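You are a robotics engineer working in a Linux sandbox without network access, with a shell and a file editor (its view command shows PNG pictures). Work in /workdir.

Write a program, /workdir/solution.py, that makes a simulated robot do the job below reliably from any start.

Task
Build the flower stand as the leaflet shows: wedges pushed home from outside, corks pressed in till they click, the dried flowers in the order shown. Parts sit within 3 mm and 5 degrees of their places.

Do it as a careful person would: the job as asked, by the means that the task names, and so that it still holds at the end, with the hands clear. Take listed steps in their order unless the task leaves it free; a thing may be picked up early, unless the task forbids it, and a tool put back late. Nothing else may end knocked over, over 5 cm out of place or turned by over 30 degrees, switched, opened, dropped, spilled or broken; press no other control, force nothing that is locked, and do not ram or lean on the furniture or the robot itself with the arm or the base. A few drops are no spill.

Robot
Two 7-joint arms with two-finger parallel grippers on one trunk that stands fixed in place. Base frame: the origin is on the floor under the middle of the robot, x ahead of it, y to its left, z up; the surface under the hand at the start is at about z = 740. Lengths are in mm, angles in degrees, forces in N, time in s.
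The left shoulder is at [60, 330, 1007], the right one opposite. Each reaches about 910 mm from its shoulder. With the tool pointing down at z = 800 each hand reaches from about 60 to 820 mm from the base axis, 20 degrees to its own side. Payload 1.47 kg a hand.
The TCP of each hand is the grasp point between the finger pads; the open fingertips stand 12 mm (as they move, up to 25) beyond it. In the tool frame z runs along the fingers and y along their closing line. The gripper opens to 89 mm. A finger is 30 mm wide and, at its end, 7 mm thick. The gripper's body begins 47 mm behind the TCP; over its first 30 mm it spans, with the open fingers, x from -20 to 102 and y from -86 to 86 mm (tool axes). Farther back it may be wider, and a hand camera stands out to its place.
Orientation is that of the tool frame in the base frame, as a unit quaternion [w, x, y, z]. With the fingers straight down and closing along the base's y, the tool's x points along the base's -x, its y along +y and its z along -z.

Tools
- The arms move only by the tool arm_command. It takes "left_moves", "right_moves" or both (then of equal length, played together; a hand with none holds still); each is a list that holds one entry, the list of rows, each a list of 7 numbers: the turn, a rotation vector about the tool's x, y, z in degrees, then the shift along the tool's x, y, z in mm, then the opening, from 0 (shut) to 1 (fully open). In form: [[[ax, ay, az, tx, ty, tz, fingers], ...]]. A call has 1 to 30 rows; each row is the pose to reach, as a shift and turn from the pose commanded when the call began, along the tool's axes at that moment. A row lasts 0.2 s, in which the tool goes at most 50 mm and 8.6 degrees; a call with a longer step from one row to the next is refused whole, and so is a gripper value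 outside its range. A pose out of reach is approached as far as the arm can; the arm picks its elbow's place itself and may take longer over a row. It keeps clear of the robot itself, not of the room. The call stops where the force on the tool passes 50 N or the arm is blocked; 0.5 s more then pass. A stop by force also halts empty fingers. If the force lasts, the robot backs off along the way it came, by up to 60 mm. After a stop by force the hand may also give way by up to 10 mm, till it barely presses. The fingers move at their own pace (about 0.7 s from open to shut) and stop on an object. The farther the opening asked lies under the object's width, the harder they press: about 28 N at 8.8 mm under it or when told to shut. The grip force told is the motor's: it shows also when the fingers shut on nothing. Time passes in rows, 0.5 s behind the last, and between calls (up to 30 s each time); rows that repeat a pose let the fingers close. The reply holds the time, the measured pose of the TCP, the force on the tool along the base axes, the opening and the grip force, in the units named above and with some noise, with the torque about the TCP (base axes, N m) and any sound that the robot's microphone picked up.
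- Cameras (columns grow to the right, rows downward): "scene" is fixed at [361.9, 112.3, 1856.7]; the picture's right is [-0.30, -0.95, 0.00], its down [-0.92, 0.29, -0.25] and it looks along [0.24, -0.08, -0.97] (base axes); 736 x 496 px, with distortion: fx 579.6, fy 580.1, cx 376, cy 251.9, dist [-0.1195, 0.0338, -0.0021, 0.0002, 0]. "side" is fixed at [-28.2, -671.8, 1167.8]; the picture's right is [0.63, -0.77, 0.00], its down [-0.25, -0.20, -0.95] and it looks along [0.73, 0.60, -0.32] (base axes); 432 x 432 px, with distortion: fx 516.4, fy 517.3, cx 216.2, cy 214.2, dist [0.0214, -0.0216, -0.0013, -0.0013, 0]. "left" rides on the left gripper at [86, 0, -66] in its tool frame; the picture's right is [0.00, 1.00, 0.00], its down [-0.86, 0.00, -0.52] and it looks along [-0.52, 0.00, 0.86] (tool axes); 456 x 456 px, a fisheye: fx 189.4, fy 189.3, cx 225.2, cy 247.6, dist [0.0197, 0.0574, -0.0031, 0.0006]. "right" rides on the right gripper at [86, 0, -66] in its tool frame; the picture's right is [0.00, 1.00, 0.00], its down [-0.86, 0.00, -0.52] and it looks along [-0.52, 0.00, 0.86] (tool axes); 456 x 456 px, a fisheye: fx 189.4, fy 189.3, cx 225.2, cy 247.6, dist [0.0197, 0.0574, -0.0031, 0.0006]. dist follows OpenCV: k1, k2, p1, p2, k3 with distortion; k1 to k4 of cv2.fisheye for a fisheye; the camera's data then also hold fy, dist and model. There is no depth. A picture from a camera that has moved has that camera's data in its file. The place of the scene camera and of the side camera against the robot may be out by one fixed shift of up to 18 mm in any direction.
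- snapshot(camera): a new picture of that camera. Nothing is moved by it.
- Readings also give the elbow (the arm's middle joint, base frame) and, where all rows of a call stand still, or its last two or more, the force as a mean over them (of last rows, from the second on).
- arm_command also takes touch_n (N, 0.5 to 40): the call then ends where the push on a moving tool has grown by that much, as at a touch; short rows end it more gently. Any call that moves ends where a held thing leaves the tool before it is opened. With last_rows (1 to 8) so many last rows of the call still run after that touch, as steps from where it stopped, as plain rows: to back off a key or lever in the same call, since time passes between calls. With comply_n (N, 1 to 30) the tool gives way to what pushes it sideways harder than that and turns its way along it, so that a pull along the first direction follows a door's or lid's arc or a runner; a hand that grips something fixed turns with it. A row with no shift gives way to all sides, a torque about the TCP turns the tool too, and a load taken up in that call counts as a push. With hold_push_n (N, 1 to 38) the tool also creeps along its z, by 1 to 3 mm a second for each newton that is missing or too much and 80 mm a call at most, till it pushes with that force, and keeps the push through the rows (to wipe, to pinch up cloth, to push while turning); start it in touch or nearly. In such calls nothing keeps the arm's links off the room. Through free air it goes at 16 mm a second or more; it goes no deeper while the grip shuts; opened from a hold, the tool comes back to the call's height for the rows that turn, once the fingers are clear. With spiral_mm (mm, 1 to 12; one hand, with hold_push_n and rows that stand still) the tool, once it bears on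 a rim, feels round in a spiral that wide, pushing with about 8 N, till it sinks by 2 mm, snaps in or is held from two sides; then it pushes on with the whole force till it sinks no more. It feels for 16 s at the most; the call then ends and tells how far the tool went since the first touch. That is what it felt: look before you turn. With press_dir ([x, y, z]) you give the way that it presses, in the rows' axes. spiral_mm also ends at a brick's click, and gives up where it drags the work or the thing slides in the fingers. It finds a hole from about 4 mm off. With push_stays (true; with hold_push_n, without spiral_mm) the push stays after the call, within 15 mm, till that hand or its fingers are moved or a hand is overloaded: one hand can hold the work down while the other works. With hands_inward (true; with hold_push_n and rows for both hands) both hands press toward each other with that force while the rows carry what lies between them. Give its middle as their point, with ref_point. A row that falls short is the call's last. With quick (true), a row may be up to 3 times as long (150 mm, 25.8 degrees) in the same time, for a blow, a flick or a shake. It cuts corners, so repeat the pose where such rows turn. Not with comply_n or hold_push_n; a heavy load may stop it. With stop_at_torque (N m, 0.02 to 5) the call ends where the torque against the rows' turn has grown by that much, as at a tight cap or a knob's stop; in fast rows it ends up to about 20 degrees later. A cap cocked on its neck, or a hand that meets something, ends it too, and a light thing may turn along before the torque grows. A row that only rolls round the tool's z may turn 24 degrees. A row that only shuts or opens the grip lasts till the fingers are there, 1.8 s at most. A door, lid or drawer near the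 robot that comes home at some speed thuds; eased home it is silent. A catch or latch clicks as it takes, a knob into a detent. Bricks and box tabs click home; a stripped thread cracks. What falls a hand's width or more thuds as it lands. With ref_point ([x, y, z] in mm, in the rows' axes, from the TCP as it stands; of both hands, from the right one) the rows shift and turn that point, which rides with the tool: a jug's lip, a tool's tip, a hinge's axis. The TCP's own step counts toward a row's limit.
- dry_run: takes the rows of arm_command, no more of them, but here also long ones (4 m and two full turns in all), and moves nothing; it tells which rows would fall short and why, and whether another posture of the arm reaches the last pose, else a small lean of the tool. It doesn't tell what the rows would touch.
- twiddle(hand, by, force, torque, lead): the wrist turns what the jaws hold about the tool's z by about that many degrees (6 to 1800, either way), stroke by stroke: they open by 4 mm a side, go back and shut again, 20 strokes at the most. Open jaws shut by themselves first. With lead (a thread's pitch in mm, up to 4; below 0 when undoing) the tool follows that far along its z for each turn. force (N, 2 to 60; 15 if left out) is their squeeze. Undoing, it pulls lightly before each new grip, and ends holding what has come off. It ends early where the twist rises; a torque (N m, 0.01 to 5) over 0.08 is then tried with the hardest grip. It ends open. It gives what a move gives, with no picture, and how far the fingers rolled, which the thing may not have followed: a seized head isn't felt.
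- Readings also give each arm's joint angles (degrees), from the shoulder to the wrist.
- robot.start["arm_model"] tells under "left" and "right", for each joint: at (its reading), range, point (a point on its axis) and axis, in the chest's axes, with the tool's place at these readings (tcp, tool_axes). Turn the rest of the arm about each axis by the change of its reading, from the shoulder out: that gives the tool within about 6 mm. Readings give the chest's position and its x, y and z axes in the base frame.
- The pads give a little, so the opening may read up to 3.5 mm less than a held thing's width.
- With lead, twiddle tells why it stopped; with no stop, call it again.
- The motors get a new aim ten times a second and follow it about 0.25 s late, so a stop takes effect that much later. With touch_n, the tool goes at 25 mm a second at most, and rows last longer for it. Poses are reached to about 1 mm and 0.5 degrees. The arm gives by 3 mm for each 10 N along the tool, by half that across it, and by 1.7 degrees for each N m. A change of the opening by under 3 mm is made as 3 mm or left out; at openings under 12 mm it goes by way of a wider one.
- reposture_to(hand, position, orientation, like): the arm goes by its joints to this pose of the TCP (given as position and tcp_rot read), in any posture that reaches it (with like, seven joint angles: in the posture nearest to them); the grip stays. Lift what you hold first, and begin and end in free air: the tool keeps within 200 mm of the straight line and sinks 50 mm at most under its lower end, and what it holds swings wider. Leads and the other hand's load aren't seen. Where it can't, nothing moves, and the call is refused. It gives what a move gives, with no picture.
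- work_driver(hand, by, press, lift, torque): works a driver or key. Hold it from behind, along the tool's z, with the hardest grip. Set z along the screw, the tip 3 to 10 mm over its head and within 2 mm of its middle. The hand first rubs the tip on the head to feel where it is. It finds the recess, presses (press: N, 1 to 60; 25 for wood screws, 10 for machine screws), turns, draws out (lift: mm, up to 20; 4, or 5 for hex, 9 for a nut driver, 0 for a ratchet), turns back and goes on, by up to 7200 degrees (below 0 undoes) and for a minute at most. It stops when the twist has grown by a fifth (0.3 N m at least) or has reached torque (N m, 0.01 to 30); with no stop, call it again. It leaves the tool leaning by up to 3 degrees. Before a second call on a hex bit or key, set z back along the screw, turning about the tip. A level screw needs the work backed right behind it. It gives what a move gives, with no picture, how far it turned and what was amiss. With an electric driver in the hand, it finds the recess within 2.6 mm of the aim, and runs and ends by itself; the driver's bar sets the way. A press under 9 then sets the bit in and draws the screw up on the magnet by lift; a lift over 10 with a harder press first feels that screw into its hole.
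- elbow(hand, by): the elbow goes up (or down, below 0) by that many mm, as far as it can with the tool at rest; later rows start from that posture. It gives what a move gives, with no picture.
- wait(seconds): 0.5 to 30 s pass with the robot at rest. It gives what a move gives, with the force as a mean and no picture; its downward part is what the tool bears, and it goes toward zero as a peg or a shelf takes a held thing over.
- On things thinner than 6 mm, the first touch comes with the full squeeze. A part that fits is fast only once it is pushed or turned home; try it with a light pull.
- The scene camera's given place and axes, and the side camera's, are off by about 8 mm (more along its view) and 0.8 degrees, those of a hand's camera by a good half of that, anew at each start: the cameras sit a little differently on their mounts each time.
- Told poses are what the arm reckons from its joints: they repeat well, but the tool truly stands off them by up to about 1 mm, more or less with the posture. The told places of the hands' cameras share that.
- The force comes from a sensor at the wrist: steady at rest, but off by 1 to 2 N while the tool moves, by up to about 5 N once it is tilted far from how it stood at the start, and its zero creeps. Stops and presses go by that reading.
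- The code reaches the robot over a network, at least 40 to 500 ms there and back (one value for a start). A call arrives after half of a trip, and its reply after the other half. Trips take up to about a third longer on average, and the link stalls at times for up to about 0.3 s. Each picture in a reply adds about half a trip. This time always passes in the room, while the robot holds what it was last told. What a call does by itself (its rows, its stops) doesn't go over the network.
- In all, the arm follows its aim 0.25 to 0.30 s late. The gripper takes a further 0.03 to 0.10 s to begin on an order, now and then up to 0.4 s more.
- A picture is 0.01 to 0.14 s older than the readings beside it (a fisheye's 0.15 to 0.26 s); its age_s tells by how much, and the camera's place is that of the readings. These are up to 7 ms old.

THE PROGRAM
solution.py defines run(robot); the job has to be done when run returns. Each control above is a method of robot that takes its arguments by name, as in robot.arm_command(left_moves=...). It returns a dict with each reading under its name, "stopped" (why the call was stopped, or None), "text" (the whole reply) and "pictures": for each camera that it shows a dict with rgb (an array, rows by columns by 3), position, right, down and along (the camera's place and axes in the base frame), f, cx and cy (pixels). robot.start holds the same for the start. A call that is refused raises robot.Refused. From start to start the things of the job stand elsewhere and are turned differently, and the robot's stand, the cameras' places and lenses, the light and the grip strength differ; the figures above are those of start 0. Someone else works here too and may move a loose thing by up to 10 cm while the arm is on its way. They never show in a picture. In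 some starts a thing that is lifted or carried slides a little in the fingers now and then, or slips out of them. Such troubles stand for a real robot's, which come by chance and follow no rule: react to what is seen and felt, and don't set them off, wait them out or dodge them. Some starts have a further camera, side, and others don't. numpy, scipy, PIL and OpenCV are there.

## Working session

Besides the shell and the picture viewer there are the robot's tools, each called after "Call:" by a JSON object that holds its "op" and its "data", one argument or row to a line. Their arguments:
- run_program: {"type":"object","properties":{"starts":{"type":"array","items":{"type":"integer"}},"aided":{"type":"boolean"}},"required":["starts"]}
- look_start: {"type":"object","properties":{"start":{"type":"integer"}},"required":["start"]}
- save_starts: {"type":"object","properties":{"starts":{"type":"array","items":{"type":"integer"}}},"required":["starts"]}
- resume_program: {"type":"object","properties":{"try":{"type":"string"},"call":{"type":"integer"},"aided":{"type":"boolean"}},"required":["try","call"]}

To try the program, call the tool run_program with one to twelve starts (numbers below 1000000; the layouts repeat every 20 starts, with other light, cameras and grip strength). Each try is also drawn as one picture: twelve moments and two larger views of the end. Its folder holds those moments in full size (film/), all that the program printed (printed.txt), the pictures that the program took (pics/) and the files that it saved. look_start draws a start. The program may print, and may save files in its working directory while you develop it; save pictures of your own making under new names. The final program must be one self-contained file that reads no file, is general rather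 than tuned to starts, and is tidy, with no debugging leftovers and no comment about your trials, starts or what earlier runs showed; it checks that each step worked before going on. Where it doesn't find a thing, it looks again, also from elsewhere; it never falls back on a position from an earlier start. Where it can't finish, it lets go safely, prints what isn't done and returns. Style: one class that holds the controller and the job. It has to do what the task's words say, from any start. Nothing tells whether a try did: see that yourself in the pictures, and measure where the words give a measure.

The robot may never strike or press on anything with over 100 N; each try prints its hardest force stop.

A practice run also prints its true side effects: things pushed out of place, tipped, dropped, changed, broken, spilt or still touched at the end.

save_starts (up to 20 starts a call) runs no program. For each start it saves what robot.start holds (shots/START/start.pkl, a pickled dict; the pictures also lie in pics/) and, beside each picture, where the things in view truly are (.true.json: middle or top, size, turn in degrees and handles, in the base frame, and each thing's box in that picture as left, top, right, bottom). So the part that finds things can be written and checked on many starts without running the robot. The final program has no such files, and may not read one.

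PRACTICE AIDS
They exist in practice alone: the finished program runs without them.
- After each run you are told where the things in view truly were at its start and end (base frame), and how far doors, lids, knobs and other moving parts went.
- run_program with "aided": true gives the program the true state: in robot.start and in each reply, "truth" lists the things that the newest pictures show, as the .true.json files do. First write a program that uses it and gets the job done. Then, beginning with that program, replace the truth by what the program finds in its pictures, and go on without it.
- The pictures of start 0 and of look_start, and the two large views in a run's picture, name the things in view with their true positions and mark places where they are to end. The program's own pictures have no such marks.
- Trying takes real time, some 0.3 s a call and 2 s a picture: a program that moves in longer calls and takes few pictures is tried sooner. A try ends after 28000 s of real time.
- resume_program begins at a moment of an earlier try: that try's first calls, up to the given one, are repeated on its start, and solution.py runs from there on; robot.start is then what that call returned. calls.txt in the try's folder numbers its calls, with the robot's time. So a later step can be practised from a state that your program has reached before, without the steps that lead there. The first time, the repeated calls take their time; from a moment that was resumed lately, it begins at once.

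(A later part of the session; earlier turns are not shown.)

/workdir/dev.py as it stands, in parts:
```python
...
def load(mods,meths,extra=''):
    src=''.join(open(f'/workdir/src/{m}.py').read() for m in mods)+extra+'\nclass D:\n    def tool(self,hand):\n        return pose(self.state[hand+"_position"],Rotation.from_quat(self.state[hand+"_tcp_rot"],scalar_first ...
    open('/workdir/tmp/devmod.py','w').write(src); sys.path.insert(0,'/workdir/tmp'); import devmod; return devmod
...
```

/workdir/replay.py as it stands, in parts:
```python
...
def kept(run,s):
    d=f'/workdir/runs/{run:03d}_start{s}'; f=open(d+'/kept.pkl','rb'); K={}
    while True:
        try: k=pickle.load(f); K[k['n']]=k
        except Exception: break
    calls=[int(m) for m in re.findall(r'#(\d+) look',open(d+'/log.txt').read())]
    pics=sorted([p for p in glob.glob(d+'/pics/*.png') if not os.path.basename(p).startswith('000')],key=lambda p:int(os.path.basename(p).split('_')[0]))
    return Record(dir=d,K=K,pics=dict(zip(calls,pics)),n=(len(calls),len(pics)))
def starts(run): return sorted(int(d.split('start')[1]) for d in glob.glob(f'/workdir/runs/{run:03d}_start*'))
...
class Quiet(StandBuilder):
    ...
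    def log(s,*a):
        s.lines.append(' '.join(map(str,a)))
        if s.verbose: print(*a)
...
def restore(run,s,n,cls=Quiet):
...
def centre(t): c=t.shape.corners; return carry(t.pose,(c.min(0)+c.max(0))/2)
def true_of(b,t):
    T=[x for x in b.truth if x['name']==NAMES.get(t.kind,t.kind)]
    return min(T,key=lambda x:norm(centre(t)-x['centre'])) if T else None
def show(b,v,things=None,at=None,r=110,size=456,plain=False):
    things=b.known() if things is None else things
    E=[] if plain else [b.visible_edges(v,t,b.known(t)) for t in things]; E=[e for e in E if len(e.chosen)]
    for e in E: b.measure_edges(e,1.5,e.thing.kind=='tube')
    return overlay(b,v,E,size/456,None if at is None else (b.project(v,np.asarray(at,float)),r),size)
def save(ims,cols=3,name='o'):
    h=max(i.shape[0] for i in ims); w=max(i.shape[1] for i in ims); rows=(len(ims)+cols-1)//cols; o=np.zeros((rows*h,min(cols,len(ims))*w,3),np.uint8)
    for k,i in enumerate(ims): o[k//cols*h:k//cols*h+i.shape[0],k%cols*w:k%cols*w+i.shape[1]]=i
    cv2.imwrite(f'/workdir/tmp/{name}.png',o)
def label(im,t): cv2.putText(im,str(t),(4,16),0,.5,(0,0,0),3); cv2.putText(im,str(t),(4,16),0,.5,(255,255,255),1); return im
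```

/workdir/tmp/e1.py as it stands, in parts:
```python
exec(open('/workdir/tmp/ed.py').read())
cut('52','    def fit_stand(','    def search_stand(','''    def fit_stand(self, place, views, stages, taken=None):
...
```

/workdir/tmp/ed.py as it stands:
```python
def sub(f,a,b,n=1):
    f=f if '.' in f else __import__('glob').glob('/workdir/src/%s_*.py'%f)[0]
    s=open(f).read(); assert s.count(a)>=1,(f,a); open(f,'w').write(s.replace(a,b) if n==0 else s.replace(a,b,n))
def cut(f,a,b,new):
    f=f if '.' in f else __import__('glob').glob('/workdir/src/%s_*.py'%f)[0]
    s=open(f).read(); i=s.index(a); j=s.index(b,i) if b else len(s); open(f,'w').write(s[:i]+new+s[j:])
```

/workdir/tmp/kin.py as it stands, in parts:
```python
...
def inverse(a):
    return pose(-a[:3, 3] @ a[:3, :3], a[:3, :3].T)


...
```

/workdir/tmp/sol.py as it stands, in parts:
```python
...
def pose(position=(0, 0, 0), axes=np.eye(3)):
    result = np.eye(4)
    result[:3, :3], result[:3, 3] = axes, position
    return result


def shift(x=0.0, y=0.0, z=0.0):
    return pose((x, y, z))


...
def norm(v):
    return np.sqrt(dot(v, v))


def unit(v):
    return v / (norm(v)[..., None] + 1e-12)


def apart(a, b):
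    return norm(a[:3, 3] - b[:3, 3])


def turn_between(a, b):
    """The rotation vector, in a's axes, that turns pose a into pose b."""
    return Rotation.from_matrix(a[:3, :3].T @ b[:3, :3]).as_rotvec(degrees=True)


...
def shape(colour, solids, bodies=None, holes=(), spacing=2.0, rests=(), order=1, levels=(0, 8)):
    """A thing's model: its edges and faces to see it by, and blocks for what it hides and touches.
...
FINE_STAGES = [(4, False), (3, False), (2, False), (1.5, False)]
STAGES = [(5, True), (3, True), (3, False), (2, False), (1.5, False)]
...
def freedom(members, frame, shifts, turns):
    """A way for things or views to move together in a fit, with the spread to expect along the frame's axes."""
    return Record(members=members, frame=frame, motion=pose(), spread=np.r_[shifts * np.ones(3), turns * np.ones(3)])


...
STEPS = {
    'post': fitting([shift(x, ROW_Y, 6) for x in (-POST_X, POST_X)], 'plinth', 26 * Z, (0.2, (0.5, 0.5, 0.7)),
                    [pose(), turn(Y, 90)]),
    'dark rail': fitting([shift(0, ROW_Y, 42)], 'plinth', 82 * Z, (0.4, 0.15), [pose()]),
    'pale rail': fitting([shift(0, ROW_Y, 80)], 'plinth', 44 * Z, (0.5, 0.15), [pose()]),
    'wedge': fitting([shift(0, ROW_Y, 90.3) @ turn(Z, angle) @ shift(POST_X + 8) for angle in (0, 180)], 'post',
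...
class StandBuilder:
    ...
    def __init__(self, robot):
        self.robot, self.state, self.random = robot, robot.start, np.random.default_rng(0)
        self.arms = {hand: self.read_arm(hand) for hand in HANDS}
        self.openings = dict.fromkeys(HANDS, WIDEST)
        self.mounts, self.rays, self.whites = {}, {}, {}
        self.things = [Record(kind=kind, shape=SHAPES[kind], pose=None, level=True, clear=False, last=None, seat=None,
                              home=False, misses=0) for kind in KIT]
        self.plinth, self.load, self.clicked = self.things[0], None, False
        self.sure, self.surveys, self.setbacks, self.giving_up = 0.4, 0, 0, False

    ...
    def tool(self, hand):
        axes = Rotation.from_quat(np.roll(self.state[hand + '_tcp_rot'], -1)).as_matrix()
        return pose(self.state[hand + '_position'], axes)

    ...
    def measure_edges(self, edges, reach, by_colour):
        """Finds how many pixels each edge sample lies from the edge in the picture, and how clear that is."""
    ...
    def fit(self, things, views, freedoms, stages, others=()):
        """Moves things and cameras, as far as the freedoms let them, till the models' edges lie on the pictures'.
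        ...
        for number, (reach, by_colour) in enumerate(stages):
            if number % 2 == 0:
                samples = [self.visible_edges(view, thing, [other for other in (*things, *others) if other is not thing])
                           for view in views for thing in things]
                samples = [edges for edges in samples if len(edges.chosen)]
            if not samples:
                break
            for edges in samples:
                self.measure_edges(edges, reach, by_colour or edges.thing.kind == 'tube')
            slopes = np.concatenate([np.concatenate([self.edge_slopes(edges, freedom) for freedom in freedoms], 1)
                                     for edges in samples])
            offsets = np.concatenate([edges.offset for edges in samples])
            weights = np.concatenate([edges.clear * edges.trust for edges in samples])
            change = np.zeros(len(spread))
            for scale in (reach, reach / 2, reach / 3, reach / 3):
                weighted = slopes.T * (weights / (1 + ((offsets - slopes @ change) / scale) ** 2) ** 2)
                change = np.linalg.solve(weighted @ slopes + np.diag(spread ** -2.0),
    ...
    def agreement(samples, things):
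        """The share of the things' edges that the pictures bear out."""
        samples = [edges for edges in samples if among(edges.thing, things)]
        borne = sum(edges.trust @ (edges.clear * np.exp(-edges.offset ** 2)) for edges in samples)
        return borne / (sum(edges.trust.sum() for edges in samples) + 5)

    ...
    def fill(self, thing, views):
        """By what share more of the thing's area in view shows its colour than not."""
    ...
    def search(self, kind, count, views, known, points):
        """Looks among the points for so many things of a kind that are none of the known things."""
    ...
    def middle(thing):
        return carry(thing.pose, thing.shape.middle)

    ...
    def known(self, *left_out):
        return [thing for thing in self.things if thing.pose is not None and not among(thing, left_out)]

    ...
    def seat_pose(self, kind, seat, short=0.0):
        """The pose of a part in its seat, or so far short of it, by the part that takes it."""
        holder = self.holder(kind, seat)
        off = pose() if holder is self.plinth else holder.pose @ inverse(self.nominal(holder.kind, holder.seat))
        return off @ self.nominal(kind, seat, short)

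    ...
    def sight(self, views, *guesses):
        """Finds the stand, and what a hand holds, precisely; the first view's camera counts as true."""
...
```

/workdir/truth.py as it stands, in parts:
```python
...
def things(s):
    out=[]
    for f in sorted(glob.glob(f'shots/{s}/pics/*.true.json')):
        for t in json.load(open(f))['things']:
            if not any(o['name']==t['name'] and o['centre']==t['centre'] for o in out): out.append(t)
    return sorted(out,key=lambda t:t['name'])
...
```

```bash
cd /workdir; cat > tmp/entry.py <<'E'
from replay import *
run=int(sys.argv[1]); kinds=sys.argv[2].split(',')
for s in starts(run):
    L=open(f'runs/{run:03d}_start{s}/log.txt').read().split('\n'); n=None
    for i,l in enumerate(L):
        m=re.search(r'keep (\d+) sight',l)
        if m: n=int(m.group(1)); i0=i
        m=re.search(r'lowered (.*) left (\S+)',l)
        if m and m.group(1) in kinds:
            b,V,k=restore(run,s,n); b.sight(V); t=b.load.thing; h=b.load.hand
            seat=min(range(len(STEPS[t.kind].seats)),key=lambda q:apart(b.seat_pose(t.kind,q),t.pose))
            sp=b.seat_pose(t.kind,seat); sym=min(t.shape.symmetries,key=lambda y:norm(turn_between(sp@y,t.pose)))
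            aim=sp@sym@b.load.grasp.pose
            calls=[x for x in L[i0:i] if 'touch_n' in x]
            p=np.array(re.search(r'\[([^\]]*)\]',calls[0]).group(1).split(),float)
            e=(p-aim[:3,3])@sp[:3,:3]; c=(b.tool(h)[:3,3]-aim[:3,3])@sp[:3,:3]
            tt=true_of(b,t); tp=true_of(b,b.plinth)
            rel=((centre(t)-tt['centre'])-(centre(b.plinth)-tp['centre']))@sp[:3,:3]
            g=b.load.grasp.pose
            print(s,'k%d'%n,t.kind,'left',m.group(2),'| at look',c[:2],'turn',turn_between(aim,b.tool(h)).round(1),'at end',e[:2],'| vision rel',rel[:2],'| lean %.0f'%np.degrees(np.arccos(-b.tool(h)[2,2])),'toolY in seat',(sp[:3,:3].T@b.tool(h)[:3,1]).round(1)[:2], 'SLID' if 'SLID' in ' '.join(b.lines) else '')
E
./py tmp/entry.py 8 "post,dark rail,pale rail"
```

```text
22 k3 post left 2.5 | at look [-1.4   0.37] turn [-0.2  0.4 -0.2] at end [-0.54 -0.11] | vision rel [ 0.65 -0.88] | lean 0 toolY in seat [1. 0.] 
22 k8 post left 2.6 | at look [-0.12 -1.82] turn [-0.1 -0.3  0. ] at end [0.54 0.03] | vision rel [-0.42 -1.4 ] | lean 15 toolY in seat [1. 0.] 
22 k11 dark rail left 3.4 | at look [ 1.13 -0.2 ] turn [-0.4 -0.3  0. ] at end [-0.18  0.96] | vision rel [ 0.66 -0.56] | lean 15 toolY in seat [ 0. -1.] 
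22 k14 pale rail left 3.8 | at look [0.34 0.3 ] turn [ 0.1 -0.4 -0.1] at end [0.96 0.38] | vision rel [-0.12  0.09] | lean 15 toolY in seat [-0. -1.] 
24 k5 post left 18.7 | at look [ 1.   -0.47] turn [ 0.4  0.2 -0.3] at end [-0.94 -0.12] | vision rel [-0.18  0.77] | lean 15 toolY in seat [-0.  1.] 
24 k6 post left 2.1 | at look [-0.45  0.1 ] turn [-0.2 -0.2  0.2] at end [-0.11 -0.53] | vision rel [0.35 0.02] | lean 14 toolY in seat [0. 1.] 
24 k11 post left 3.1 | at look [-0.04  0.2 ] turn [-0.   0.3  0.2] at end [ 0.2  -0.13] | vision rel [-0.02 -0.41] | lean 0 toolY in seat [-0. -1.] 
24 k16 dark rail left 2.7 | at look [-0.48 -0.14] turn [ 0.2 -0.2 -0.4] at end [0.17 0.16] | vision rel [ 0.26 -0.07] | lean 15 toolY in seat [ 0. -1.] 
24 k19 pale rail left 21.6 | at look [-0.11  0.57] turn [-0.  -0.4 -0.4] at end [ 0.42 -0.1 ] | vision rel [ 0.06 -0.29] | lean 15 toolY in seat [ 0. -1.] 
24 k21 pale rail left 21.4 | at look [0.13 0.25] turn [-0.1  0.2  0.3] at end [0.16 0.7 ] | vision rel [0.92 0.22] | lean 24 toolY in seat [-0. -1.] 
24 k23 pale rail left 4.3 | at look [-0.85 -0.1 ] turn [ 0.1  0.  -0. ] at end [0.92 0.12] | vision rel [0.5  0.79] | lean 16 toolY in seat [ 0. -1.] 
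25 k3 post left 2.5 | at look [ 0.54 -0.48] turn [ 0.2 -0.2  0. ] at end [ 0.65 -0.29] | vision rel [-0.08  0.35] | lean 0 toolY in seat [1. 0.] 
25 k8 post left 18.5 | at look [-0.12 -1.37] turn [-0.3  0.3  0.3] at end [-0.39  0.4 ] | vision rel [-0.09 -1.1 ] | lean 15 toolY in seat [ 1. -0.] 
25 k9 post left 5.3 | at look [-0.31  0.17] turn [ 0.2 -0.1  0.1] at end [-0.17  0.04] | vision rel [-0.65 -1.44] | lean 15 toolY in seat [ 1. -0.] 
25 k12 dark rail left 3.1 | at look [-1.37  0.45] turn [-0.2  0.1 -0.1] at end [ 0.42 -0.26] | vision rel [-0.06  0.75] | lean 15 toolY in seat [ 0. -1.] 
25 k15 pale rail left 3.5 | at look [ 0.07 -0.94] turn [-0.2 -0.3  0.4] at end [0.22 0.83] | vision rel [-0.2   0.71] | lean 15 toolY in seat [-0. -1.] 
26 k3 post left 19.3 | at look [-0.31 -0.56] turn [-0.1  0.6 -0.1] at end [0.71 0.08] | vision rel [-0.14  0.87] | lean 0 toolY in seat [ 0. -1.] 
26 k4 post left 2.5 | at look [0.17 0.57] turn [-0.1 -0.1  0. ] at end [-0.65 -0.54] | vision rel [-0.67  0.52] | lean 1 toolY in seat [ 0. -1.] 
26 k9 post left 3.1 | at look [1.36 0.09] turn [0.2 0.7 0.1] at end [-0.13  0.36] | vision rel [0.63 1.27] | lean 0 toolY in seat [-1.  0.] 
26 k12 dark rail left 65.0 | at look [0.29 0.05] turn [ 0.1  0.4 -0.5] at end [0.11 0.13] | vision rel [-1.06  0.42] | lean 15 toolY in seat [ 0. -1.] 
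26 k13 dark rail left 3.8 | at look [-1.3  -0.49] turn [0.1 5.5 0.3] at end [0.09 0.9 ] | vision rel [0.21 0.44] | lean 15 toolY in seat [-0. -1.] SLID
26 k16 pale rail left 3.7 | at look [-0.14 -0.03] turn [-0.2 -0.4  0.1] at end [0.39 0.52] | vision rel [0.53 0.47] | lean 0 toolY in seat [-0. -1.] 
28 k3 post left 19.0 | at look [0.34 0.23] turn [-0.3  0.3  0.1] at end [-0.15  0.58] | vision rel [0.34 0.91] | lean 0 toolY in seat [-1.  0.] 
28 k4 post left 2.7 | at look [-0.03  0.37] turn [0.3 0.1 0.1] at end [-0.71  0.37] | vision rel [0.5  1.14] | lean 0 toolY in seat [-1.  0.] 
28 k9 post left 18.8 | at look [1.09 0.82] turn [-0.3  1.  -0.4] at end [-0.29  0.32] | vision rel [ 0.42 -1.18] | lean 1 toolY in seat [1. 0.] 
28 k10 post left 18.1 | at look [-0.36 -0.39] turn [ 0.1 -0.5  0.2] at end [ 1.1  -0.09] | vision rel [ 0.5  -1.22] | lean 1 toolY in seat [ 1. -0.] 
28 k12 post left 4.8 | at look [-0.28 -0.34] turn [ 0.1 -0.1  0.1] at end [1.11 0.18] | vision rel [ 0.06 -2.53] | lean 0 toolY in seat [ 1. -0.] 
28 k15 dark rail left 3.3 | at look [-0.3  -0.38] turn [ 0.   0.2 -0. ] at end [-0.39  0.11] | vision rel [0.47 0.67] | lean 15 toolY in seat [ 0. -1.] 
28 k18 pale rail left 3.6 | at look [ 0.62 -0.38] turn [-0.2 -0.   0. ] at end [0.06 1.08] | vision rel [1.34 0.58] | lean 15 toolY in seat [-0. -1.] 
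30 k3 post left 3.2 | at look [-0.33  0.51] turn [-0.2  0.2 -0.1] at end [-0.35 -1.2 ] | vision rel [-0.85  0.69] | lean 0 toolY in seat [-1. -0.] 
30 k8 post left 2.8 | at look [-0.5  -0.36] turn [0.1 0.5 0.5] at end [-0.2  0.3] | vision rel [ 0.11 -0.55] | lean 15 toolY in seat [ 1. -0.] 
30 k11 dark rail left 3.2 | at look [0.85 0.42] turn [-0.1  0.2 -0.1] at end [0.54 0.5 ] | vision rel [-0.15  0.08] | lean 15 toolY in seat [ 0. -1.] 
30 k14 pale rail left 3.3 | at look [0.65 0.64] turn [-0.3 -0.2 -0.4] at end [0.71 0.36] | vision rel [0.87 0.54] | lean 15 toolY in seat [ 0. -1.] 
31 k3 post left 2.3 | at look [-0.92 -0.55] turn [0.1 0.3 0.4] at end [-0.26  0.4 ] | vision rel [-0.71  1.29] | lean 0 toolY in seat [-1.  0.] 
31 k8 post left 2.3 | at look [-1.3  -0.03] turn [0.1 0.3 0.3] at end [ 0.64 -0.18] | vision rel [ 1.13 -0.32] | lean 0 toolY in seat [ 1. -0.] 
31 k11 dark rail left 2.7 | at look [1.   1.18] turn [-0.   0.3  0.1] at end [-0.17  0.11] | vision rel [1.1  0.82] | lean 15 toolY in seat [-0. -1.] 
31 k14 pale rail left 22.2 | at look [ 0.73 -1.2 ] turn [ 0.1 -0.   0.1] at end [0.69 0.78] | vision rel [0.87 0.7 ] | lean 15 toolY in seat [-0. -1.] 
31 k16 pale rail left 3.8 | at look [0.42 0.5 ] turn [-0.  -0.   0.2] at end [ 0.07 -0.11] | vision rel [0.38 0.13] | lean 24 toolY in seat [-0. -1.] 
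32 k6 post left 3.1 | at look [-1.02  0.47] turn [-0.2  0.1 -0.4] at end [-0.2   0.04] | vision rel [0.56 0.14] | lean 45 toolY in seat [ 0. -1.] 
32 k16 post left 19.5 | at look [-0.55  0.4 ] turn [-0.5  0.2  0.1] at end [0.44 0.56] | vision rel [-0.45 -0.02] | lean 90 toolY in seat [-0. -1.] 
32 k17 post left 19.2 | at look [-0.9   0.18] turn [ 0.1 -0.4 -0.2] at end [ 1.29 -0.28] | vision rel [-1.12 -0.11] | lean 90 toolY in seat [ 0. -1.] 
32 k19 post left 5.8 | at look [ 0.36 -0.5 ] turn [ 0. -0. -0.] at end [-0.79  0.76] | vision rel [-1.97 -1.04] | lean 90 toolY in seat [-0. -1.] 
32 k24 dark rail left 58.7 | at look [ 0.13 -0.37] turn [ 0.1 -0.  -0.3] at end [0.82 0.36] | vision rel [-0.02 -0.42] | lean 15 toolY in seat [ 0. -1.] 
32 k26 dark rail left 5.6 | at look [-0.12  0.12] turn [-0.2  0.2  0. ] at end [1.66 0.71] | vision rel [ 0.73 -0.16] | lean 23 toolY in seat [-0. -1.] 
32 k29 pale rail left 37.5 | at look [-0.83  0.08] turn [-0.2 -0.3 -0.1] at end [0.85 0.7 ] | vision rel [ 0.03 -0.19] | lean 0 toolY in seat [ 0. -1.] 
32 k30 pale rail left 3.8 | at look [ 1.09 -0.04] turn [ 0.2 -0.2  0.4] at end [0.11 1.08] | vision rel [ 0.98 -0.09] | lean 0 toolY in seat [-0. -1.] 
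33 k3 post left 2.8 | at look [ 0.45 -1.61] turn [ 0.1  0.5 -0.4] at end [0.81 0.48] | vision rel [-0.58  0.71] | lean 0 toolY in seat [-1. -0.] 
33 k8 post left 2.4 | at look [-0.37  1.26] turn [ 0.   0.1 -0.4] at end [-0.34  0.36] | vision rel [-1.45  0.3 ] | lean 15 toolY in seat [ 0. -1.] 
33 k11 dark rail left 3.1 | at look [1.12 1.03] turn [ 0.2  0.2 -0.2] at end [0.37 0.16] | vision rel [-0.24 -0.15] | lean 15 toolY in seat [ 0. -1.] 
33 k14 pale rail left 37.4 | at look [0.46 0.76] turn [ 0.2 -0.2 -0.3] at end [-0.48  0.87] | vision rel [0.34 0.02] | lean 0 toolY in seat [ 0. -1.] 
33 k15 pale rail left 18.8 | at look [-0.31  0.44] turn [-0.1 -0.2  0.1] at end [-0.04  0.32] | vision rel [0.01 0.52] | lean 0 toolY in seat [-0. -1.] 
33 k17 pale rail left 23.5 | at look [-0.22 -2.38] turn [-0.3  0.  -0. ] at end [0.04 0.81] | vision rel [ 0.83 -2.81] | lean 8 toolY in seat [-0. -1.] 
37 k4 post left 18.4 | at look [0.49 1.36] turn [ 0.3 -0.1 -0.4] at end [0.14 0.21] | vision rel [-0.78 -0.28] | lean 15 toolY in seat [-1. -0.] 
37 k5 post left 2.9 | at look [0.14 0.19] turn [ 0.1 -0.   0.1] at end [0.63 0.46] | vision rel [0.21 0.11] | lean 15 toolY in seat [-1.  0.] 
37 k12 post left 2.6 | at look [-0.4   0.96] turn [0.  0.4 0.4] at end [ 0.1  -0.13] | vision rel [-0.86  0.19] | lean 45 toolY in seat [-0. -1.] 
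37 k15 dark rail left 3.4 | at look [ 1.01 -0.6 ] turn [-0.5  0.1  0. ] at end [0.03 1.32] | vision rel [-0.01  0.88] | lean 15 toolY in seat [-0. -1.] 
37 k18 pale rail left 3.6 | at look [ 0.27 -0.61] turn [-0.2  0.   0.1] at end [0.15 0.17] | vision rel [-0.01  0.29] | lean 15 toolY in seat [-0. -1.] 
39 k3 post left 18.8 | at look [0.24 1.06] turn [0.3 0.2 0.1] at end [-0.13  0.13] | vision rel [-0.21  1.09] | lean 0 toolY in seat [-1.  0.] 
39 k4 post left 5.5 | at look [-0.01  0.14] turn [-0.1 -0.   0. ] at end [ 0.68 -0.1 ] | vision rel [-0.05  1.6 ] | lean 0 toolY in seat [-1.  0.] 
39 k9 post left 18.4 | at look [ 0.63 -0.28] turn [-0.2  0.   0.3] at end [-0.24  1.04] | vision rel [ 0.49 -0.5 ] | lean 0 toolY in seat [ 1. -0.] 
39 k10 post left 2.3 | at look [-0.49 -0.25] turn [-0.1 -0.2 -0.3] at end [0.59 0.61] | vision rel [ 0.39 -1.37] | lean 0 toolY in seat [1. 0.] 
39 k13 dark rail left 3.0 | at look [1.41 1.76] turn [-0.1 -0.1 -0.2] at end [0.29 0.12] | vision rel [0.49 1.5 ] | lean 15 toolY in seat [ 0. -1.] 
39 k16 pale rail left 4.0 | at look [-0.18 -0.43] turn [-0.5 -0.3  0.2] at end [0.15 1.02] | vision rel [0.6  1.41] | lean 15 toolY in seat [-0. -1.] 
120 k4 post left 3.1 | at look [-0.29  0.21] turn [-0.   0.2  0.2] at end [ 0.16 -0.24] | vision rel [-0.13  1.07] | lean 0 toolY in seat [-1.  0.] 
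120 k9 post left 19.2 | at look [ 0.67 -1.41] turn [ 0.4  0.4 -0.2] at end [0.   0.32] | vision rel [0.7  0.23] | lean 0 toolY in seat [1. 0.] 
120 k10 post left 5.7 | at look [-0.19 -0.35] turn [ 0.1  0.  -0. ] at end [0.66 0.85] | vision rel [ 0.74 -0.31] | lean 1 toolY in seat [ 1. -0.] 
120 k13 dark rail left 3.0 | at look [-0.1  0.1] turn [-0.1 -0.3  0.4] at end [0.25 0.83] | vision rel [ 0.88 -0.3 ] | lean 15 toolY in seat [-0. -1.] 
120 k16 pale rail left 3.6 | at look [1.24 0.94] turn [-0.  -0.2  0. ] at end [0.41 0.38] | vision rel [ 1.   -0.04] | lean 15 toolY in seat [-0. -1.] 
```

```bash
cd /workdir; cp -r src src_bak2; cat > tmp/a.py <<'E'
from replay import *
ims=[];N=0
for s in starts(8):
    for n,k in kept(8,s).K.items():
        if k['tag']=='confirm' and k['things'][k['more']['thing']]['kind']=='tube':
            b,V,k=restore(8,s,n); t=b.things[k['more']['thing']]; tt=true_of(b,t)
            N+=1
            if len(ims)<15 and N%2: ims.append(label(show(b,V[0],[t],centre(t),80,300),'%d k%d'%(s,n)))
print(N); save(ims,5)
E
./py tmp/a.py
```

```text
32
```

View /workdir/tmp/o.png

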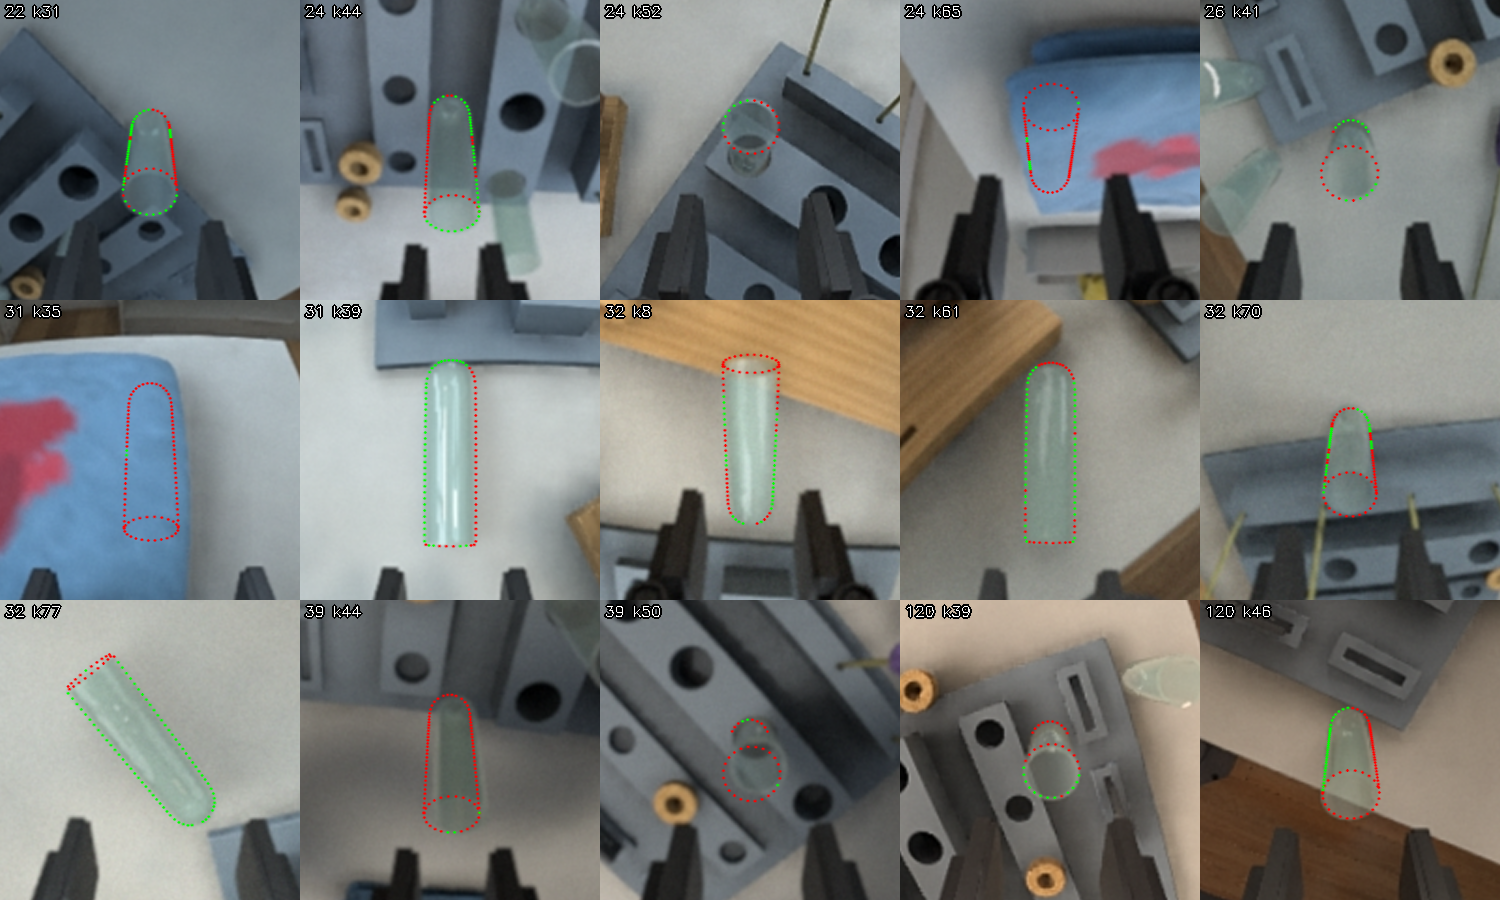

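```bash
cd /workdir; python3 - <<'E'
exec(open('/workdir/tmp/ed.py').read())
sub('40',"self.measure_edges(edges, reach, by_colour or edges.thing.kind == 'tube')","self.measure_edges(edges, reach, by_colour or edges.thing.kind in self.bycolour)")
sub('25',"        self.plinth, self.load","        self.bycolour = ('tube',)\n        self.plinth, self.load")
E
cat > tmp/a.py <<'E'
from replay import *
R={}
for s in starts(8):
    for n,k in kept(8,s).K.items():
        if k['tag']=='confirm' and k['things'][k['more']['thing']]['kind']=='tube':
            b,V,k=restore(8,s,n); t=b.things[k['more']['thing']]; tt=true_of(b,t); p0=t.pose; tool=V[0].gripper.pose
            if tt is None or norm(centre(t)-tt['centre'])>15: print(s,n,'false'); continue
            x=unit(tool[:3,0]*(1,1,0)); y=np.cross(Z,x)
            def err(): e=centre(t)-tt['centre']; return np.array([e@x,e@y,e[2]])
            out='%d k%d %s tilt %d/%d prior %s'%(s,n,'L' if t.level else '-',np.degrees(np.arccos(t.pose[2,2].clip(-1,1))),tt['tilt'],err().round(1)); R.setdefault('prior',[]).append(err())
            for name,bc,st in (('col',('tube',),STAGES),('mix',(),STAGES),('fine',(),FINE_STAGES)):
                t.pose=p0; b.bycolour=bc
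                free=freedom([t],pose(b.middle(t)),(2.5,2.5,.3),(.03,.03,3)) if t.level else freedom([t],pose(b.middle(t)),1,1)
                sm=b.fit([t],V,[free],st,b.known(t)); out+=' | %s %s e%.2f f%.2f'%(name,err().round(1),b.agreement(sm,[t]),b.fill(t,V)); R.setdefault(name,[]).append(err())
            print(out)
for k,v in R.items(): print(k,np.mean(v,0),np.std(v,0))
E
./py tmp/a.py
```

```text
22 k31 L tilt 0/0 prior [ 0.4 -0.   0. ] | col [-1.   0.5 -0. ] e0.57 f0.56 | mix [-2.   0.2  0. ] e0.51 f0.57 | fine [-2.   0.2  0. ] e0.51 f0.57
22 k34 L tilt 0/0 prior [-0.5  0.8  0. ] | col [-0.6  1.8  0. ] e0.42 f0.56 | mix [-0.7  0.2  0. ] e0.68 f0.63 | fine [-0.7  0.2  0. ] e0.68 f0.63
24 k44 L tilt 0/0 prior [-0.1  0.4  0. ] | col [-0.9 -0.4 -0. ] e0.54 f0.82 | mix [-1.  -0.2  0. ] e0.46 f0.82 | fine [-1.  -0.2  0. ] e0.46 f0.82
24 k48 L tilt 0/0 prior [ 0.2  0.  -0. ] | col [-0.5  0.5 -0. ] e0.35 f0.73 | mix [-0.1 -0.6  0. ] e0.44 f0.73 | fine [-0.1 -0.6  0. ] e0.44 f0.73
24 k52 L tilt 0/0 prior [-0.2 -1.2 -0. ] | col [-0.8 -0.7 -0. ] e0.32 f0.28 | mix [-0.3 -0.7 -0. ] e0.30 f0.30 | fine [ 0.9 -0.8  0. ] e0.36 f0.38
24 63 false
24 65 false
24 k67 L tilt 0/0 prior [ 0.4 -0.5 -0. ] | col [-0.7 -0.6 -0. ] e0.59 f0.81 | mix [-0.8 -1.7 -0. ] e0.31 f0.77 | fine [-0.7 -1.7 -0. ] e0.30 f0.76
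26 k41 L tilt 0/0 prior [-1.4  0.3  0. ] | col [-1.1 -0.5 -0. ] e0.59 f0.67 | mix [-0.7  0.1 -0. ] e0.34 f0.67 | fine [-0.7  0.2 -0. ] e0.34 f0.67
28 k40 L tilt 0/0 prior [ 0.2 -1.3  0. ] | col [-0.4 -0.8 -0. ] e0.74 f0.86 | mix [ 0.9  0.5 -0. ] e0.28 f0.81 | fine [ 0.9  0.5 -0. ] e0.28 f0.81
31 35 false
31 37 false
31 k39 L tilt 89/90 prior [-0.2 -0.2 -0.5] | col [ 0.3  0.3 -0.6] e0.74 f0.82 | mix [ 0.5  0.3 -0.5] e0.43 f0.82 | fine [ 0.5  0.3 -0.5] e0.43 f0.82
31 k43 L tilt 0/0 prior [-0.7 -0.1 -0. ] | col [-0.9 -0.3 -0. ] e0.31 f0.69 | mix [-0.6  0.3 -0. ] e0.43 f0.68 | fine [-0.6  0.3 -0. ] e0.44 f0.68
32 k8 L tilt 71/71 prior [0.7 0.  0.3] | col [ 0.3 -0.8  0.2] e0.42 f0.62 | mix [-1.  -0.9  0.2] e0.31 f0.59 | fine [-1.  -0.9  0.2] e0.31 f0.59
32 k58 L tilt 90/90 prior [ 0.1 -1.  -0.5] | col [-0.3 -0.7 -0.4] e0.36 f-0.71 | mix [ 0.  -0.3 -0.5] e0.37 f-0.71 | fine [ 0.  -0.4 -0.5] e0.37 f-0.71
32 k61 L tilt 89/90 prior [ 0.   0.3 -0.5] | col [-1.3  0.7 -0.6] e0.86 f0.89 | mix [-0.6  0.9 -0.5] e0.51 f0.87 | fine [-0.6  0.9 -0.5] e0.51 f0.87
32 k67 L tilt 0/0 prior [-0.5 -0.2  0. ] | col [-0.2 -0.3 -0.1] e0.70 f0.85 | mix [-1.2 -0.4 -0. ] e0.39 f0.86 | fine [-1.2 -0.4 -0. ] e0.39 f0.86
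32 k70 L tilt 0/0 prior [-2.8 -0.6  0. ] | col [-0.9  0.5 -0. ] e0.53 f0.76 | mix [-2.5  0.3  0. ] e0.46 f0.79 | fine [-2.6  0.3  0. ] e0.46 f0.80
32 k75 - tilt 177/0 prior [1.5 2.2 4. ] | col [1.3 2.1 4.1] e0.30 f-0.41 | mix [0.7 1.2 4.6] e0.29 f-0.48 | fine [0.7 1.2 4.6] e0.31 f-0.48
32 k77 L tilt 90/90 prior [-0.1  0.6 -0.5] | col [-0.8  0.3 -0.6] e0.83 f0.89 | mix [-0.2  0.  -0.5] e0.38 f0.87 | fine [-0.2  0.  -0.5] e0.38 f0.87
39 k42 L tilt 0/0 prior [ 1.   5.5 -0. ] | col [0.3 0.5 0. ] e0.28 f0.44 | mix [ 0.4 -0.2  0. ] e0.22 f0.45 | fine [ 1.1  4.9 -0. ] e0.10 f0.34
39 k44 L tilt 0/0 prior [-1.   3.4  0. ] | col [-1.7 -0.5 -0. ] e0.57 f0.83 | mix [-1.5 -0.4  0. ] e0.31 f0.82 | fine [-2.   1.6  0. ] e0.27 f0.73
39 k47 L tilt 0/0 prior [-0.9 -1.   0. ] | col [-0.1 -0.9 -0. ] e0.31 f0.28 | mix [-1.  -0.4  0. ] e0.23 f0.31 | fine [-4.  -0.8  0. ] e0.28 f0.45
39 k50 L tilt 0/0 prior [-4.8  2.2 -0. ] | col [-3.9 -0.8 -0. ] e0.28 f0.32 | mix [-3.  -0.6 -0. ] e0.28 f0.27 | fine [-3.1  0.9 -0. ] e0.23 f0.32
120 k35 L tilt 90/90 prior [ 0.1 -0.4 -0.5] | col [-2.1 -0.4 -0.5] e0.58 f0.67 | mix [-1.1 -0.5 -0.4] e0.31 f0.67 | fine [-1.1 -0.5 -0.4] e0.31 f0.67
120 k39 L tilt 0/0 prior [ 0.5 -0.4  0. ] | col [-0.1 -0.4 -0. ] e0.34 f0.15 | mix [-0.8 -0.5  0. ] e0.50 f0.20 | fine [-0.8 -0.5  0. ] e0.50 f0.20
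120 k43 - tilt 3/1 prior [-2.1  0.9 -0.3] | col [-1.9  1.4 -0.6] e0.34 f0.72 | mix [-2.2  1.3 -0.1] e0.25 f0.70 | fine [-2.3  1.2 -0.1] e0.25 f0.70
120 k46 L tilt 0/0 prior [-0.3 -0.6  0. ] | col [-3.1  0.3 -0. ] e0.63 f0.71 | mix [-1.1  0.9  0. ] e0.43 f0.69 | fine [-1.1  1.   0. ] e0.42 f0.69
120 k49 L tilt 90/90 prior [-0.4 -0.2  0.5] | col [-1.   0.8  0.5] e0.54 f0.67 | mix [0.7 0.2 0.5] e0.54 f0.63 | fine [0.7 0.2 0.5] e0.54 f0.63
120 k51 L tilt 90/90 prior [-0.5  0.6  0.5] | col [-0.9  0.3  0.4] e0.66 f0.81 | mix [-1.3  1.3  0.5] e0.32 f0.77 | fine [-1.4  1.2  0.5] e0.32 f0.77
120 k53 L tilt 90/90 prior [ 1.3 -0.1  0.5] | col [0.4 0.2 0.5] e0.52 f0.31 | mix [0.9 0.4 0.5] e0.31 f0.30 | fine [0.9 0.4 0.5] e0.31 f0.30
prior [-0.36  0.33  0.11] [1.24 1.43 0.8 ]
col [-0.8   0.08  0.08] [1.04 0.78 0.83]
mix [-0.71  0.02  0.13] [1.   0.69 0.9 ]
fine [-0.77  0.31  0.14] [1.26 1.16 0.91]
```

```bash
cd /workdir; cat > tmp/a.py <<'E'
from replay import *
ims=[];seen=set()
for s in starts(8):
    for n,k in kept(8,s).K.items():
        if k['tag']=='sight' and k['load'] and k['things'][k['load']['thing']]['kind']=='tube' and (s,k['load']['thing']) not in seen:
            seen.add((s,k['load']['thing']))
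            b,V,k=restore(8,s,n); t=b.load.thing; t.pose=b.tool(b.load.hand)@inverse(b.load.taken)
            tt=true_of(b,t); e=(centre(t)-tt['centre'])@b.tool(b.load.hand)[:3,:3]
            print(s,n,'lean %.0f'%np.degrees(np.arccos(-b.tool(b.load.hand)[2,2])),'prior err (tool)',e.round(1),'tilt %.1f'%np.degrees(np.arccos(t.pose[2,2].clip(-1,1))),tt['tilt'])
            if len(ims)<15: ims.append(label(show(b,V[0],[t],centre(t),95,300),'%d k%d'%(s,n)))
save(ims,5)
E
./py tmp/a.py
```

```text
22 32 lean 0 prior err (tool) [-1.4 -0.2  0.6] tilt 0.3 0
22 35 lean 0 prior err (tool) [-0.2 -0.3 -0.1] tilt 0.1 1
24 45 lean 15 prior err (tool) [-0.9  0.2  0.6] tilt 0.2 1
24 49 lean 15 prior err (tool) [-0.1 -0.2  0.5] tilt 0.2 0
26 42 lean 15 prior err (tool) [-1.2 -0.  -0.2] tilt 0.3 1
28 41 lean 0 prior err (tool) [-0.3 -0.2 -0.1] tilt 0.1 1
31 40 lean 60 prior err (tool) [ 0.  -0.7  0.1] tilt 0.2 0
31 44 lean 0 prior err (tool) [-0.3  0.3  0.1] tilt 0.2 1
32 62 lean 60 prior err (tool) [-0.1  0.5 -2.4] tilt 0.2 4
32 68 lean 15 prior err (tool) [-0.1  0.3  0.1] tilt 0.2 1
32 71 lean 0 prior err (tool) [-1.2  0.3  0. ] tilt 0.1 1
39 45 lean 15 prior err (tool) [-2.1 -0.   0.8] tilt 0.1 1
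39 48 lean 15 prior err (tool) [0.8 1.1 0.1] tilt 0.2 1
39 51 lean 15 prior err (tool) [-2.9  0.5 -0.9] tilt 0.3 0
120 36 lean 60 prior err (tool) [-1.7  0.5  0.9] tilt 0.2 0
120 40 lean 15 prior err (tool) [ 0.2  0.6 -0.3] tilt 0.5 1
120 47 lean 0 prior err (tool) [-2.8 -0.3  0.4] tilt 0.3 1
120 54 lean 30 prior err (tool) [ 0.2 -0.6 -0.1] tilt 0.2 1
```

View /workdir/tmp/o.png

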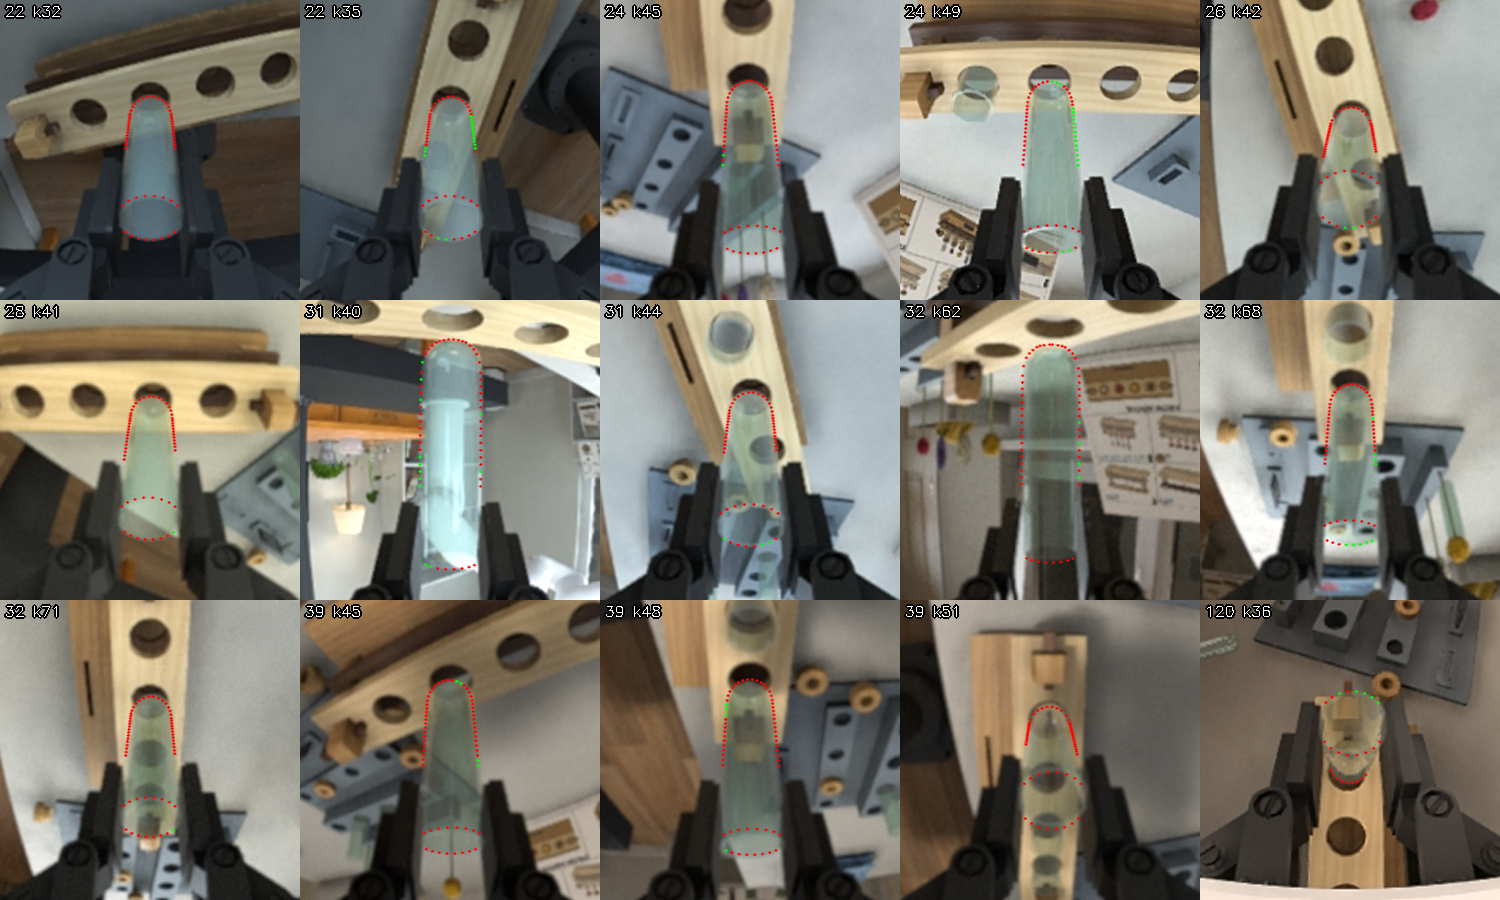

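```bash
cd /workdir; cat > tmp/a.py <<'E'
from replay import *
seen=set();R={}
for s in starts(8):
    for n,k in kept(8,s).K.items():
        if k['tag']=='sight' and k['load'] and k['things'][k['load']['thing']]['kind']=='tube' and (s,k['load']['thing']) not in seen:
            seen.add((s,k['load']['thing']))
            b,V,k=restore(8,s,n); t=b.load.thing; tool=b.tool(b.load.hand); p0=t.pose=tool@inverse(b.load.taken)
            b.bycolour=()
            tt=true_of(b,t); x=unit(np.cross(tool[:3,1],Z)); x*=np.sign(x@tool[:3,0]+1e-3*(x@tool[:3,2])); y=tool[:3,1]
            def err(): e=centre(t)-tt['centre']; return np.array([e@x,e@y,e[2],np.degrees(t.pose[:3,2]@x)])
            out='%d k%d lean %.0f t%d prior %s'%(s,n,np.degrees(np.arccos(-tool[2,2])),tt['tilt'],err().round(1)); R.setdefault('prior',[]).append(err())
            for name,sh,tu,st in (('tight',(.6,.4,.6),(.3,.5,.3),FINE_STAGES),('x1.5',(1.5,.4,.6),(.3,.5,.3),FINE_STAGES),('slid',(4,.4,4),(.4,8,.4),[(r,False) for r in (8,6,4,3,2,1.5)])):
                t.pose=p0
                sm=b.fit([t],V,[freedom([t],tool@shift(z=15),sh,tu)],st,b.known(t)); out+=' | %s %s e%.2f'%(name,err().round(1),b.agreement(sm,[t])); R.setdefault(name,[]).append(err())
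            print(out)
for k,v in R.items(): print(k,np.mean(v,0),np.std(v,0))
E
./py tmp/a.py
```

```text
22 k32 lean 0 t0 prior [-1.4 -0.2 -0.6  0.1] | tight [-1.2 -0.2 -0.5 -0.1] e0.50 | x1.5 [-1.1 -0.2 -0.4 -0.1] e0.50 | slid [-1.2 -0.3 -0.8 -1.3] e0.59
22 k35 lean 0 t1 prior [-0.2 -0.3  0.1 -0.1] | tight [-0.5  0.2  0.5 -0.1] e0.47 | x1.5 [-0.8  0.2  0.4 -0.2] e0.47 | slid [-0.5  0.2  0.7 -0.4] e0.49
24 k45 lean 15 t1 prior [-1.   0.2 -0.3  0.2] | tight [-0.9 -0.  -0.  -0. ] e0.37 | x1.5 [-1.2 -0.   0.1 -0.1] e0.38 | slid [-0.5 -0.   0.7 -0.5] e0.43
24 k49 lean 15 t0 prior [-0.2 -0.2 -0.4 -0.1] | tight [-0.6 -0.3 -0.1 -0. ] e0.35 | x1.5 [-1.2 -0.4 -0.2  0. ] e0.39 | slid [-3.8 -0.4 -2.2 -0.6] e0.49
26 k42 lean 15 t1 prior [-1.2 -0.  -0.1 -0.3] | tight [-1.3  0.5  0.1 -0.4] e0.56 | x1.5 [-1.4  0.5 -0.  -0.4] e0.56 | slid [-0.8  0.6  1.7 -0.3] e0.61
28 k41 lean 0 t1 prior [-0.3 -0.2  0.1  0.1] | tight [-0.2 -0.3  0.2 -0. ] e0.31 | x1.5 [-0.2 -0.3  0.2 -0. ] e0.31 | slid [-0.3 -0.3  0.2 -0.5] e0.32
31 k40 lean 60 t0 prior [-0.1 -0.7 -0.1 -0. ] | tight [-0.  -0.3 -0.  -0. ] e0.51 | x1.5 [-0.1 -0.3  0.  -0.1] e0.51 | slid [ 0.  -0.3  0.  -0.1] e0.51
31 k44 lean 0 t1 prior [-0.3  0.3 -0.1 -0.1] | tight [-0.   0.2 -0.1 -0.3] e0.39 | x1.5 [ 0.6  0.2 -0.1 -0.3] e0.42 | slid [ 0.4  0.1  0.2 -1.5] e0.48
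32 k62 lean 60 t4 prior [ 2.   0.5  1.4 -0.2] | tight [1.7 0.8 1.8 0. ] e0.26 | x1.5 [ 1.5  0.8  2.2 -0.1] e0.31 | slid [-0.3  0.7  1.   3.3] e0.38
32 k68 lean 15 t1 prior [-0.1  0.3 -0.1 -0. ] | tight [ 0.1  0.6 -0.  -0.1] e0.35 | x1.5 [ 0.1  0.6 -0.  -0.1] e0.35 | slid [ 0.2  0.6  0.  -0.3] e0.36
32 k71 lean 0 t1 prior [-1.2  0.3 -0.   0.1] | tight [-1.1  0.6 -0.1  0. ] e0.35 | x1.5 [-0.9  0.6 -0.1  0. ] e0.35 | slid [-1.1  0.6  0.3 -2.1] e0.40
39 k45 lean 15 t1 prior [-2.2 -0.  -0.2  0.1] | tight [-2.1  0.2 -0.  -0.1] e0.35 | x1.5 [-2.2  0.2 -0.  -0.1] e0.35 | slid [-2.6  0.1 -0.2 -0.9] e0.34
39 k48 lean 15 t1 prior [ 0.7  1.1 -0.3  0.2] | tight [0.2 1.2 0.3 0.3] e0.39 | x1.5 [-0.7  1.2  0.4  0.1] e0.46 | slid [-0.8  1.2  0.4 -0.4] e0.49
39 k51 lean 15 t0 prior [-3.   0.5  0.1  0. ] | tight [-2.9  0.1  0.1 -0.1] e0.29 | x1.5 [-2.8  0.1  0.2 -0.1] e0.29 | slid [-2.6  0.1 -1.  -1. ] e0.32
120 k36 lean 60 t0 prior [-0.1  0.5 -1.9 -0.1] | tight [-0.2  0.5 -1.9  0. ] e0.38 | x1.5 [-0.2  0.5 -1.8  0. ] e0.39 | slid [-2.5  0.5 -2.5  4. ] e0.39
120 k40 lean 15 t1 prior [0.1 0.6 0.3 0.4] | tight [-0.3  0.6  0.7  0.5] e0.54 | x1.5 [-0.5  0.7  0.4  0.5] e0.53 | slid [-0.1  0.6  2.1  1. ] e0.57
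120 k47 lean 0 t1 prior [-2.8 -0.3 -0.4 -0.2] | tight [-2.4 -0.6 -0.6 -0.4] e0.45 | x1.5 [-1.4 -0.6 -0.4 -0.4] e0.49 | slid [-1.4 -0.6 -0.5 -1.7] e0.55
120 k54 lean 30 t1 prior [ 0.1 -0.6  0.2 -0.1] | tight [-0.  -0.6  0.3 -0.1] e0.29 | x1.5 [-0.1 -0.6  0.2 -0.1] e0.28 | slid [ 0.7 -0.6  2.6  0. ] e0.38
prior [-0.63  0.1  -0.13 -0.01] [1.2  0.46 0.59 0.17]
tight [-0.67  0.18  0.04 -0.06] [1.05 0.49 0.68 0.21]
x1.5 [-0.7   0.18  0.05 -0.08] [0.97 0.5  0.71 0.2 ]
slid [-0.95  0.17  0.15 -0.18] [1.19 0.49 1.27 1.53]
```

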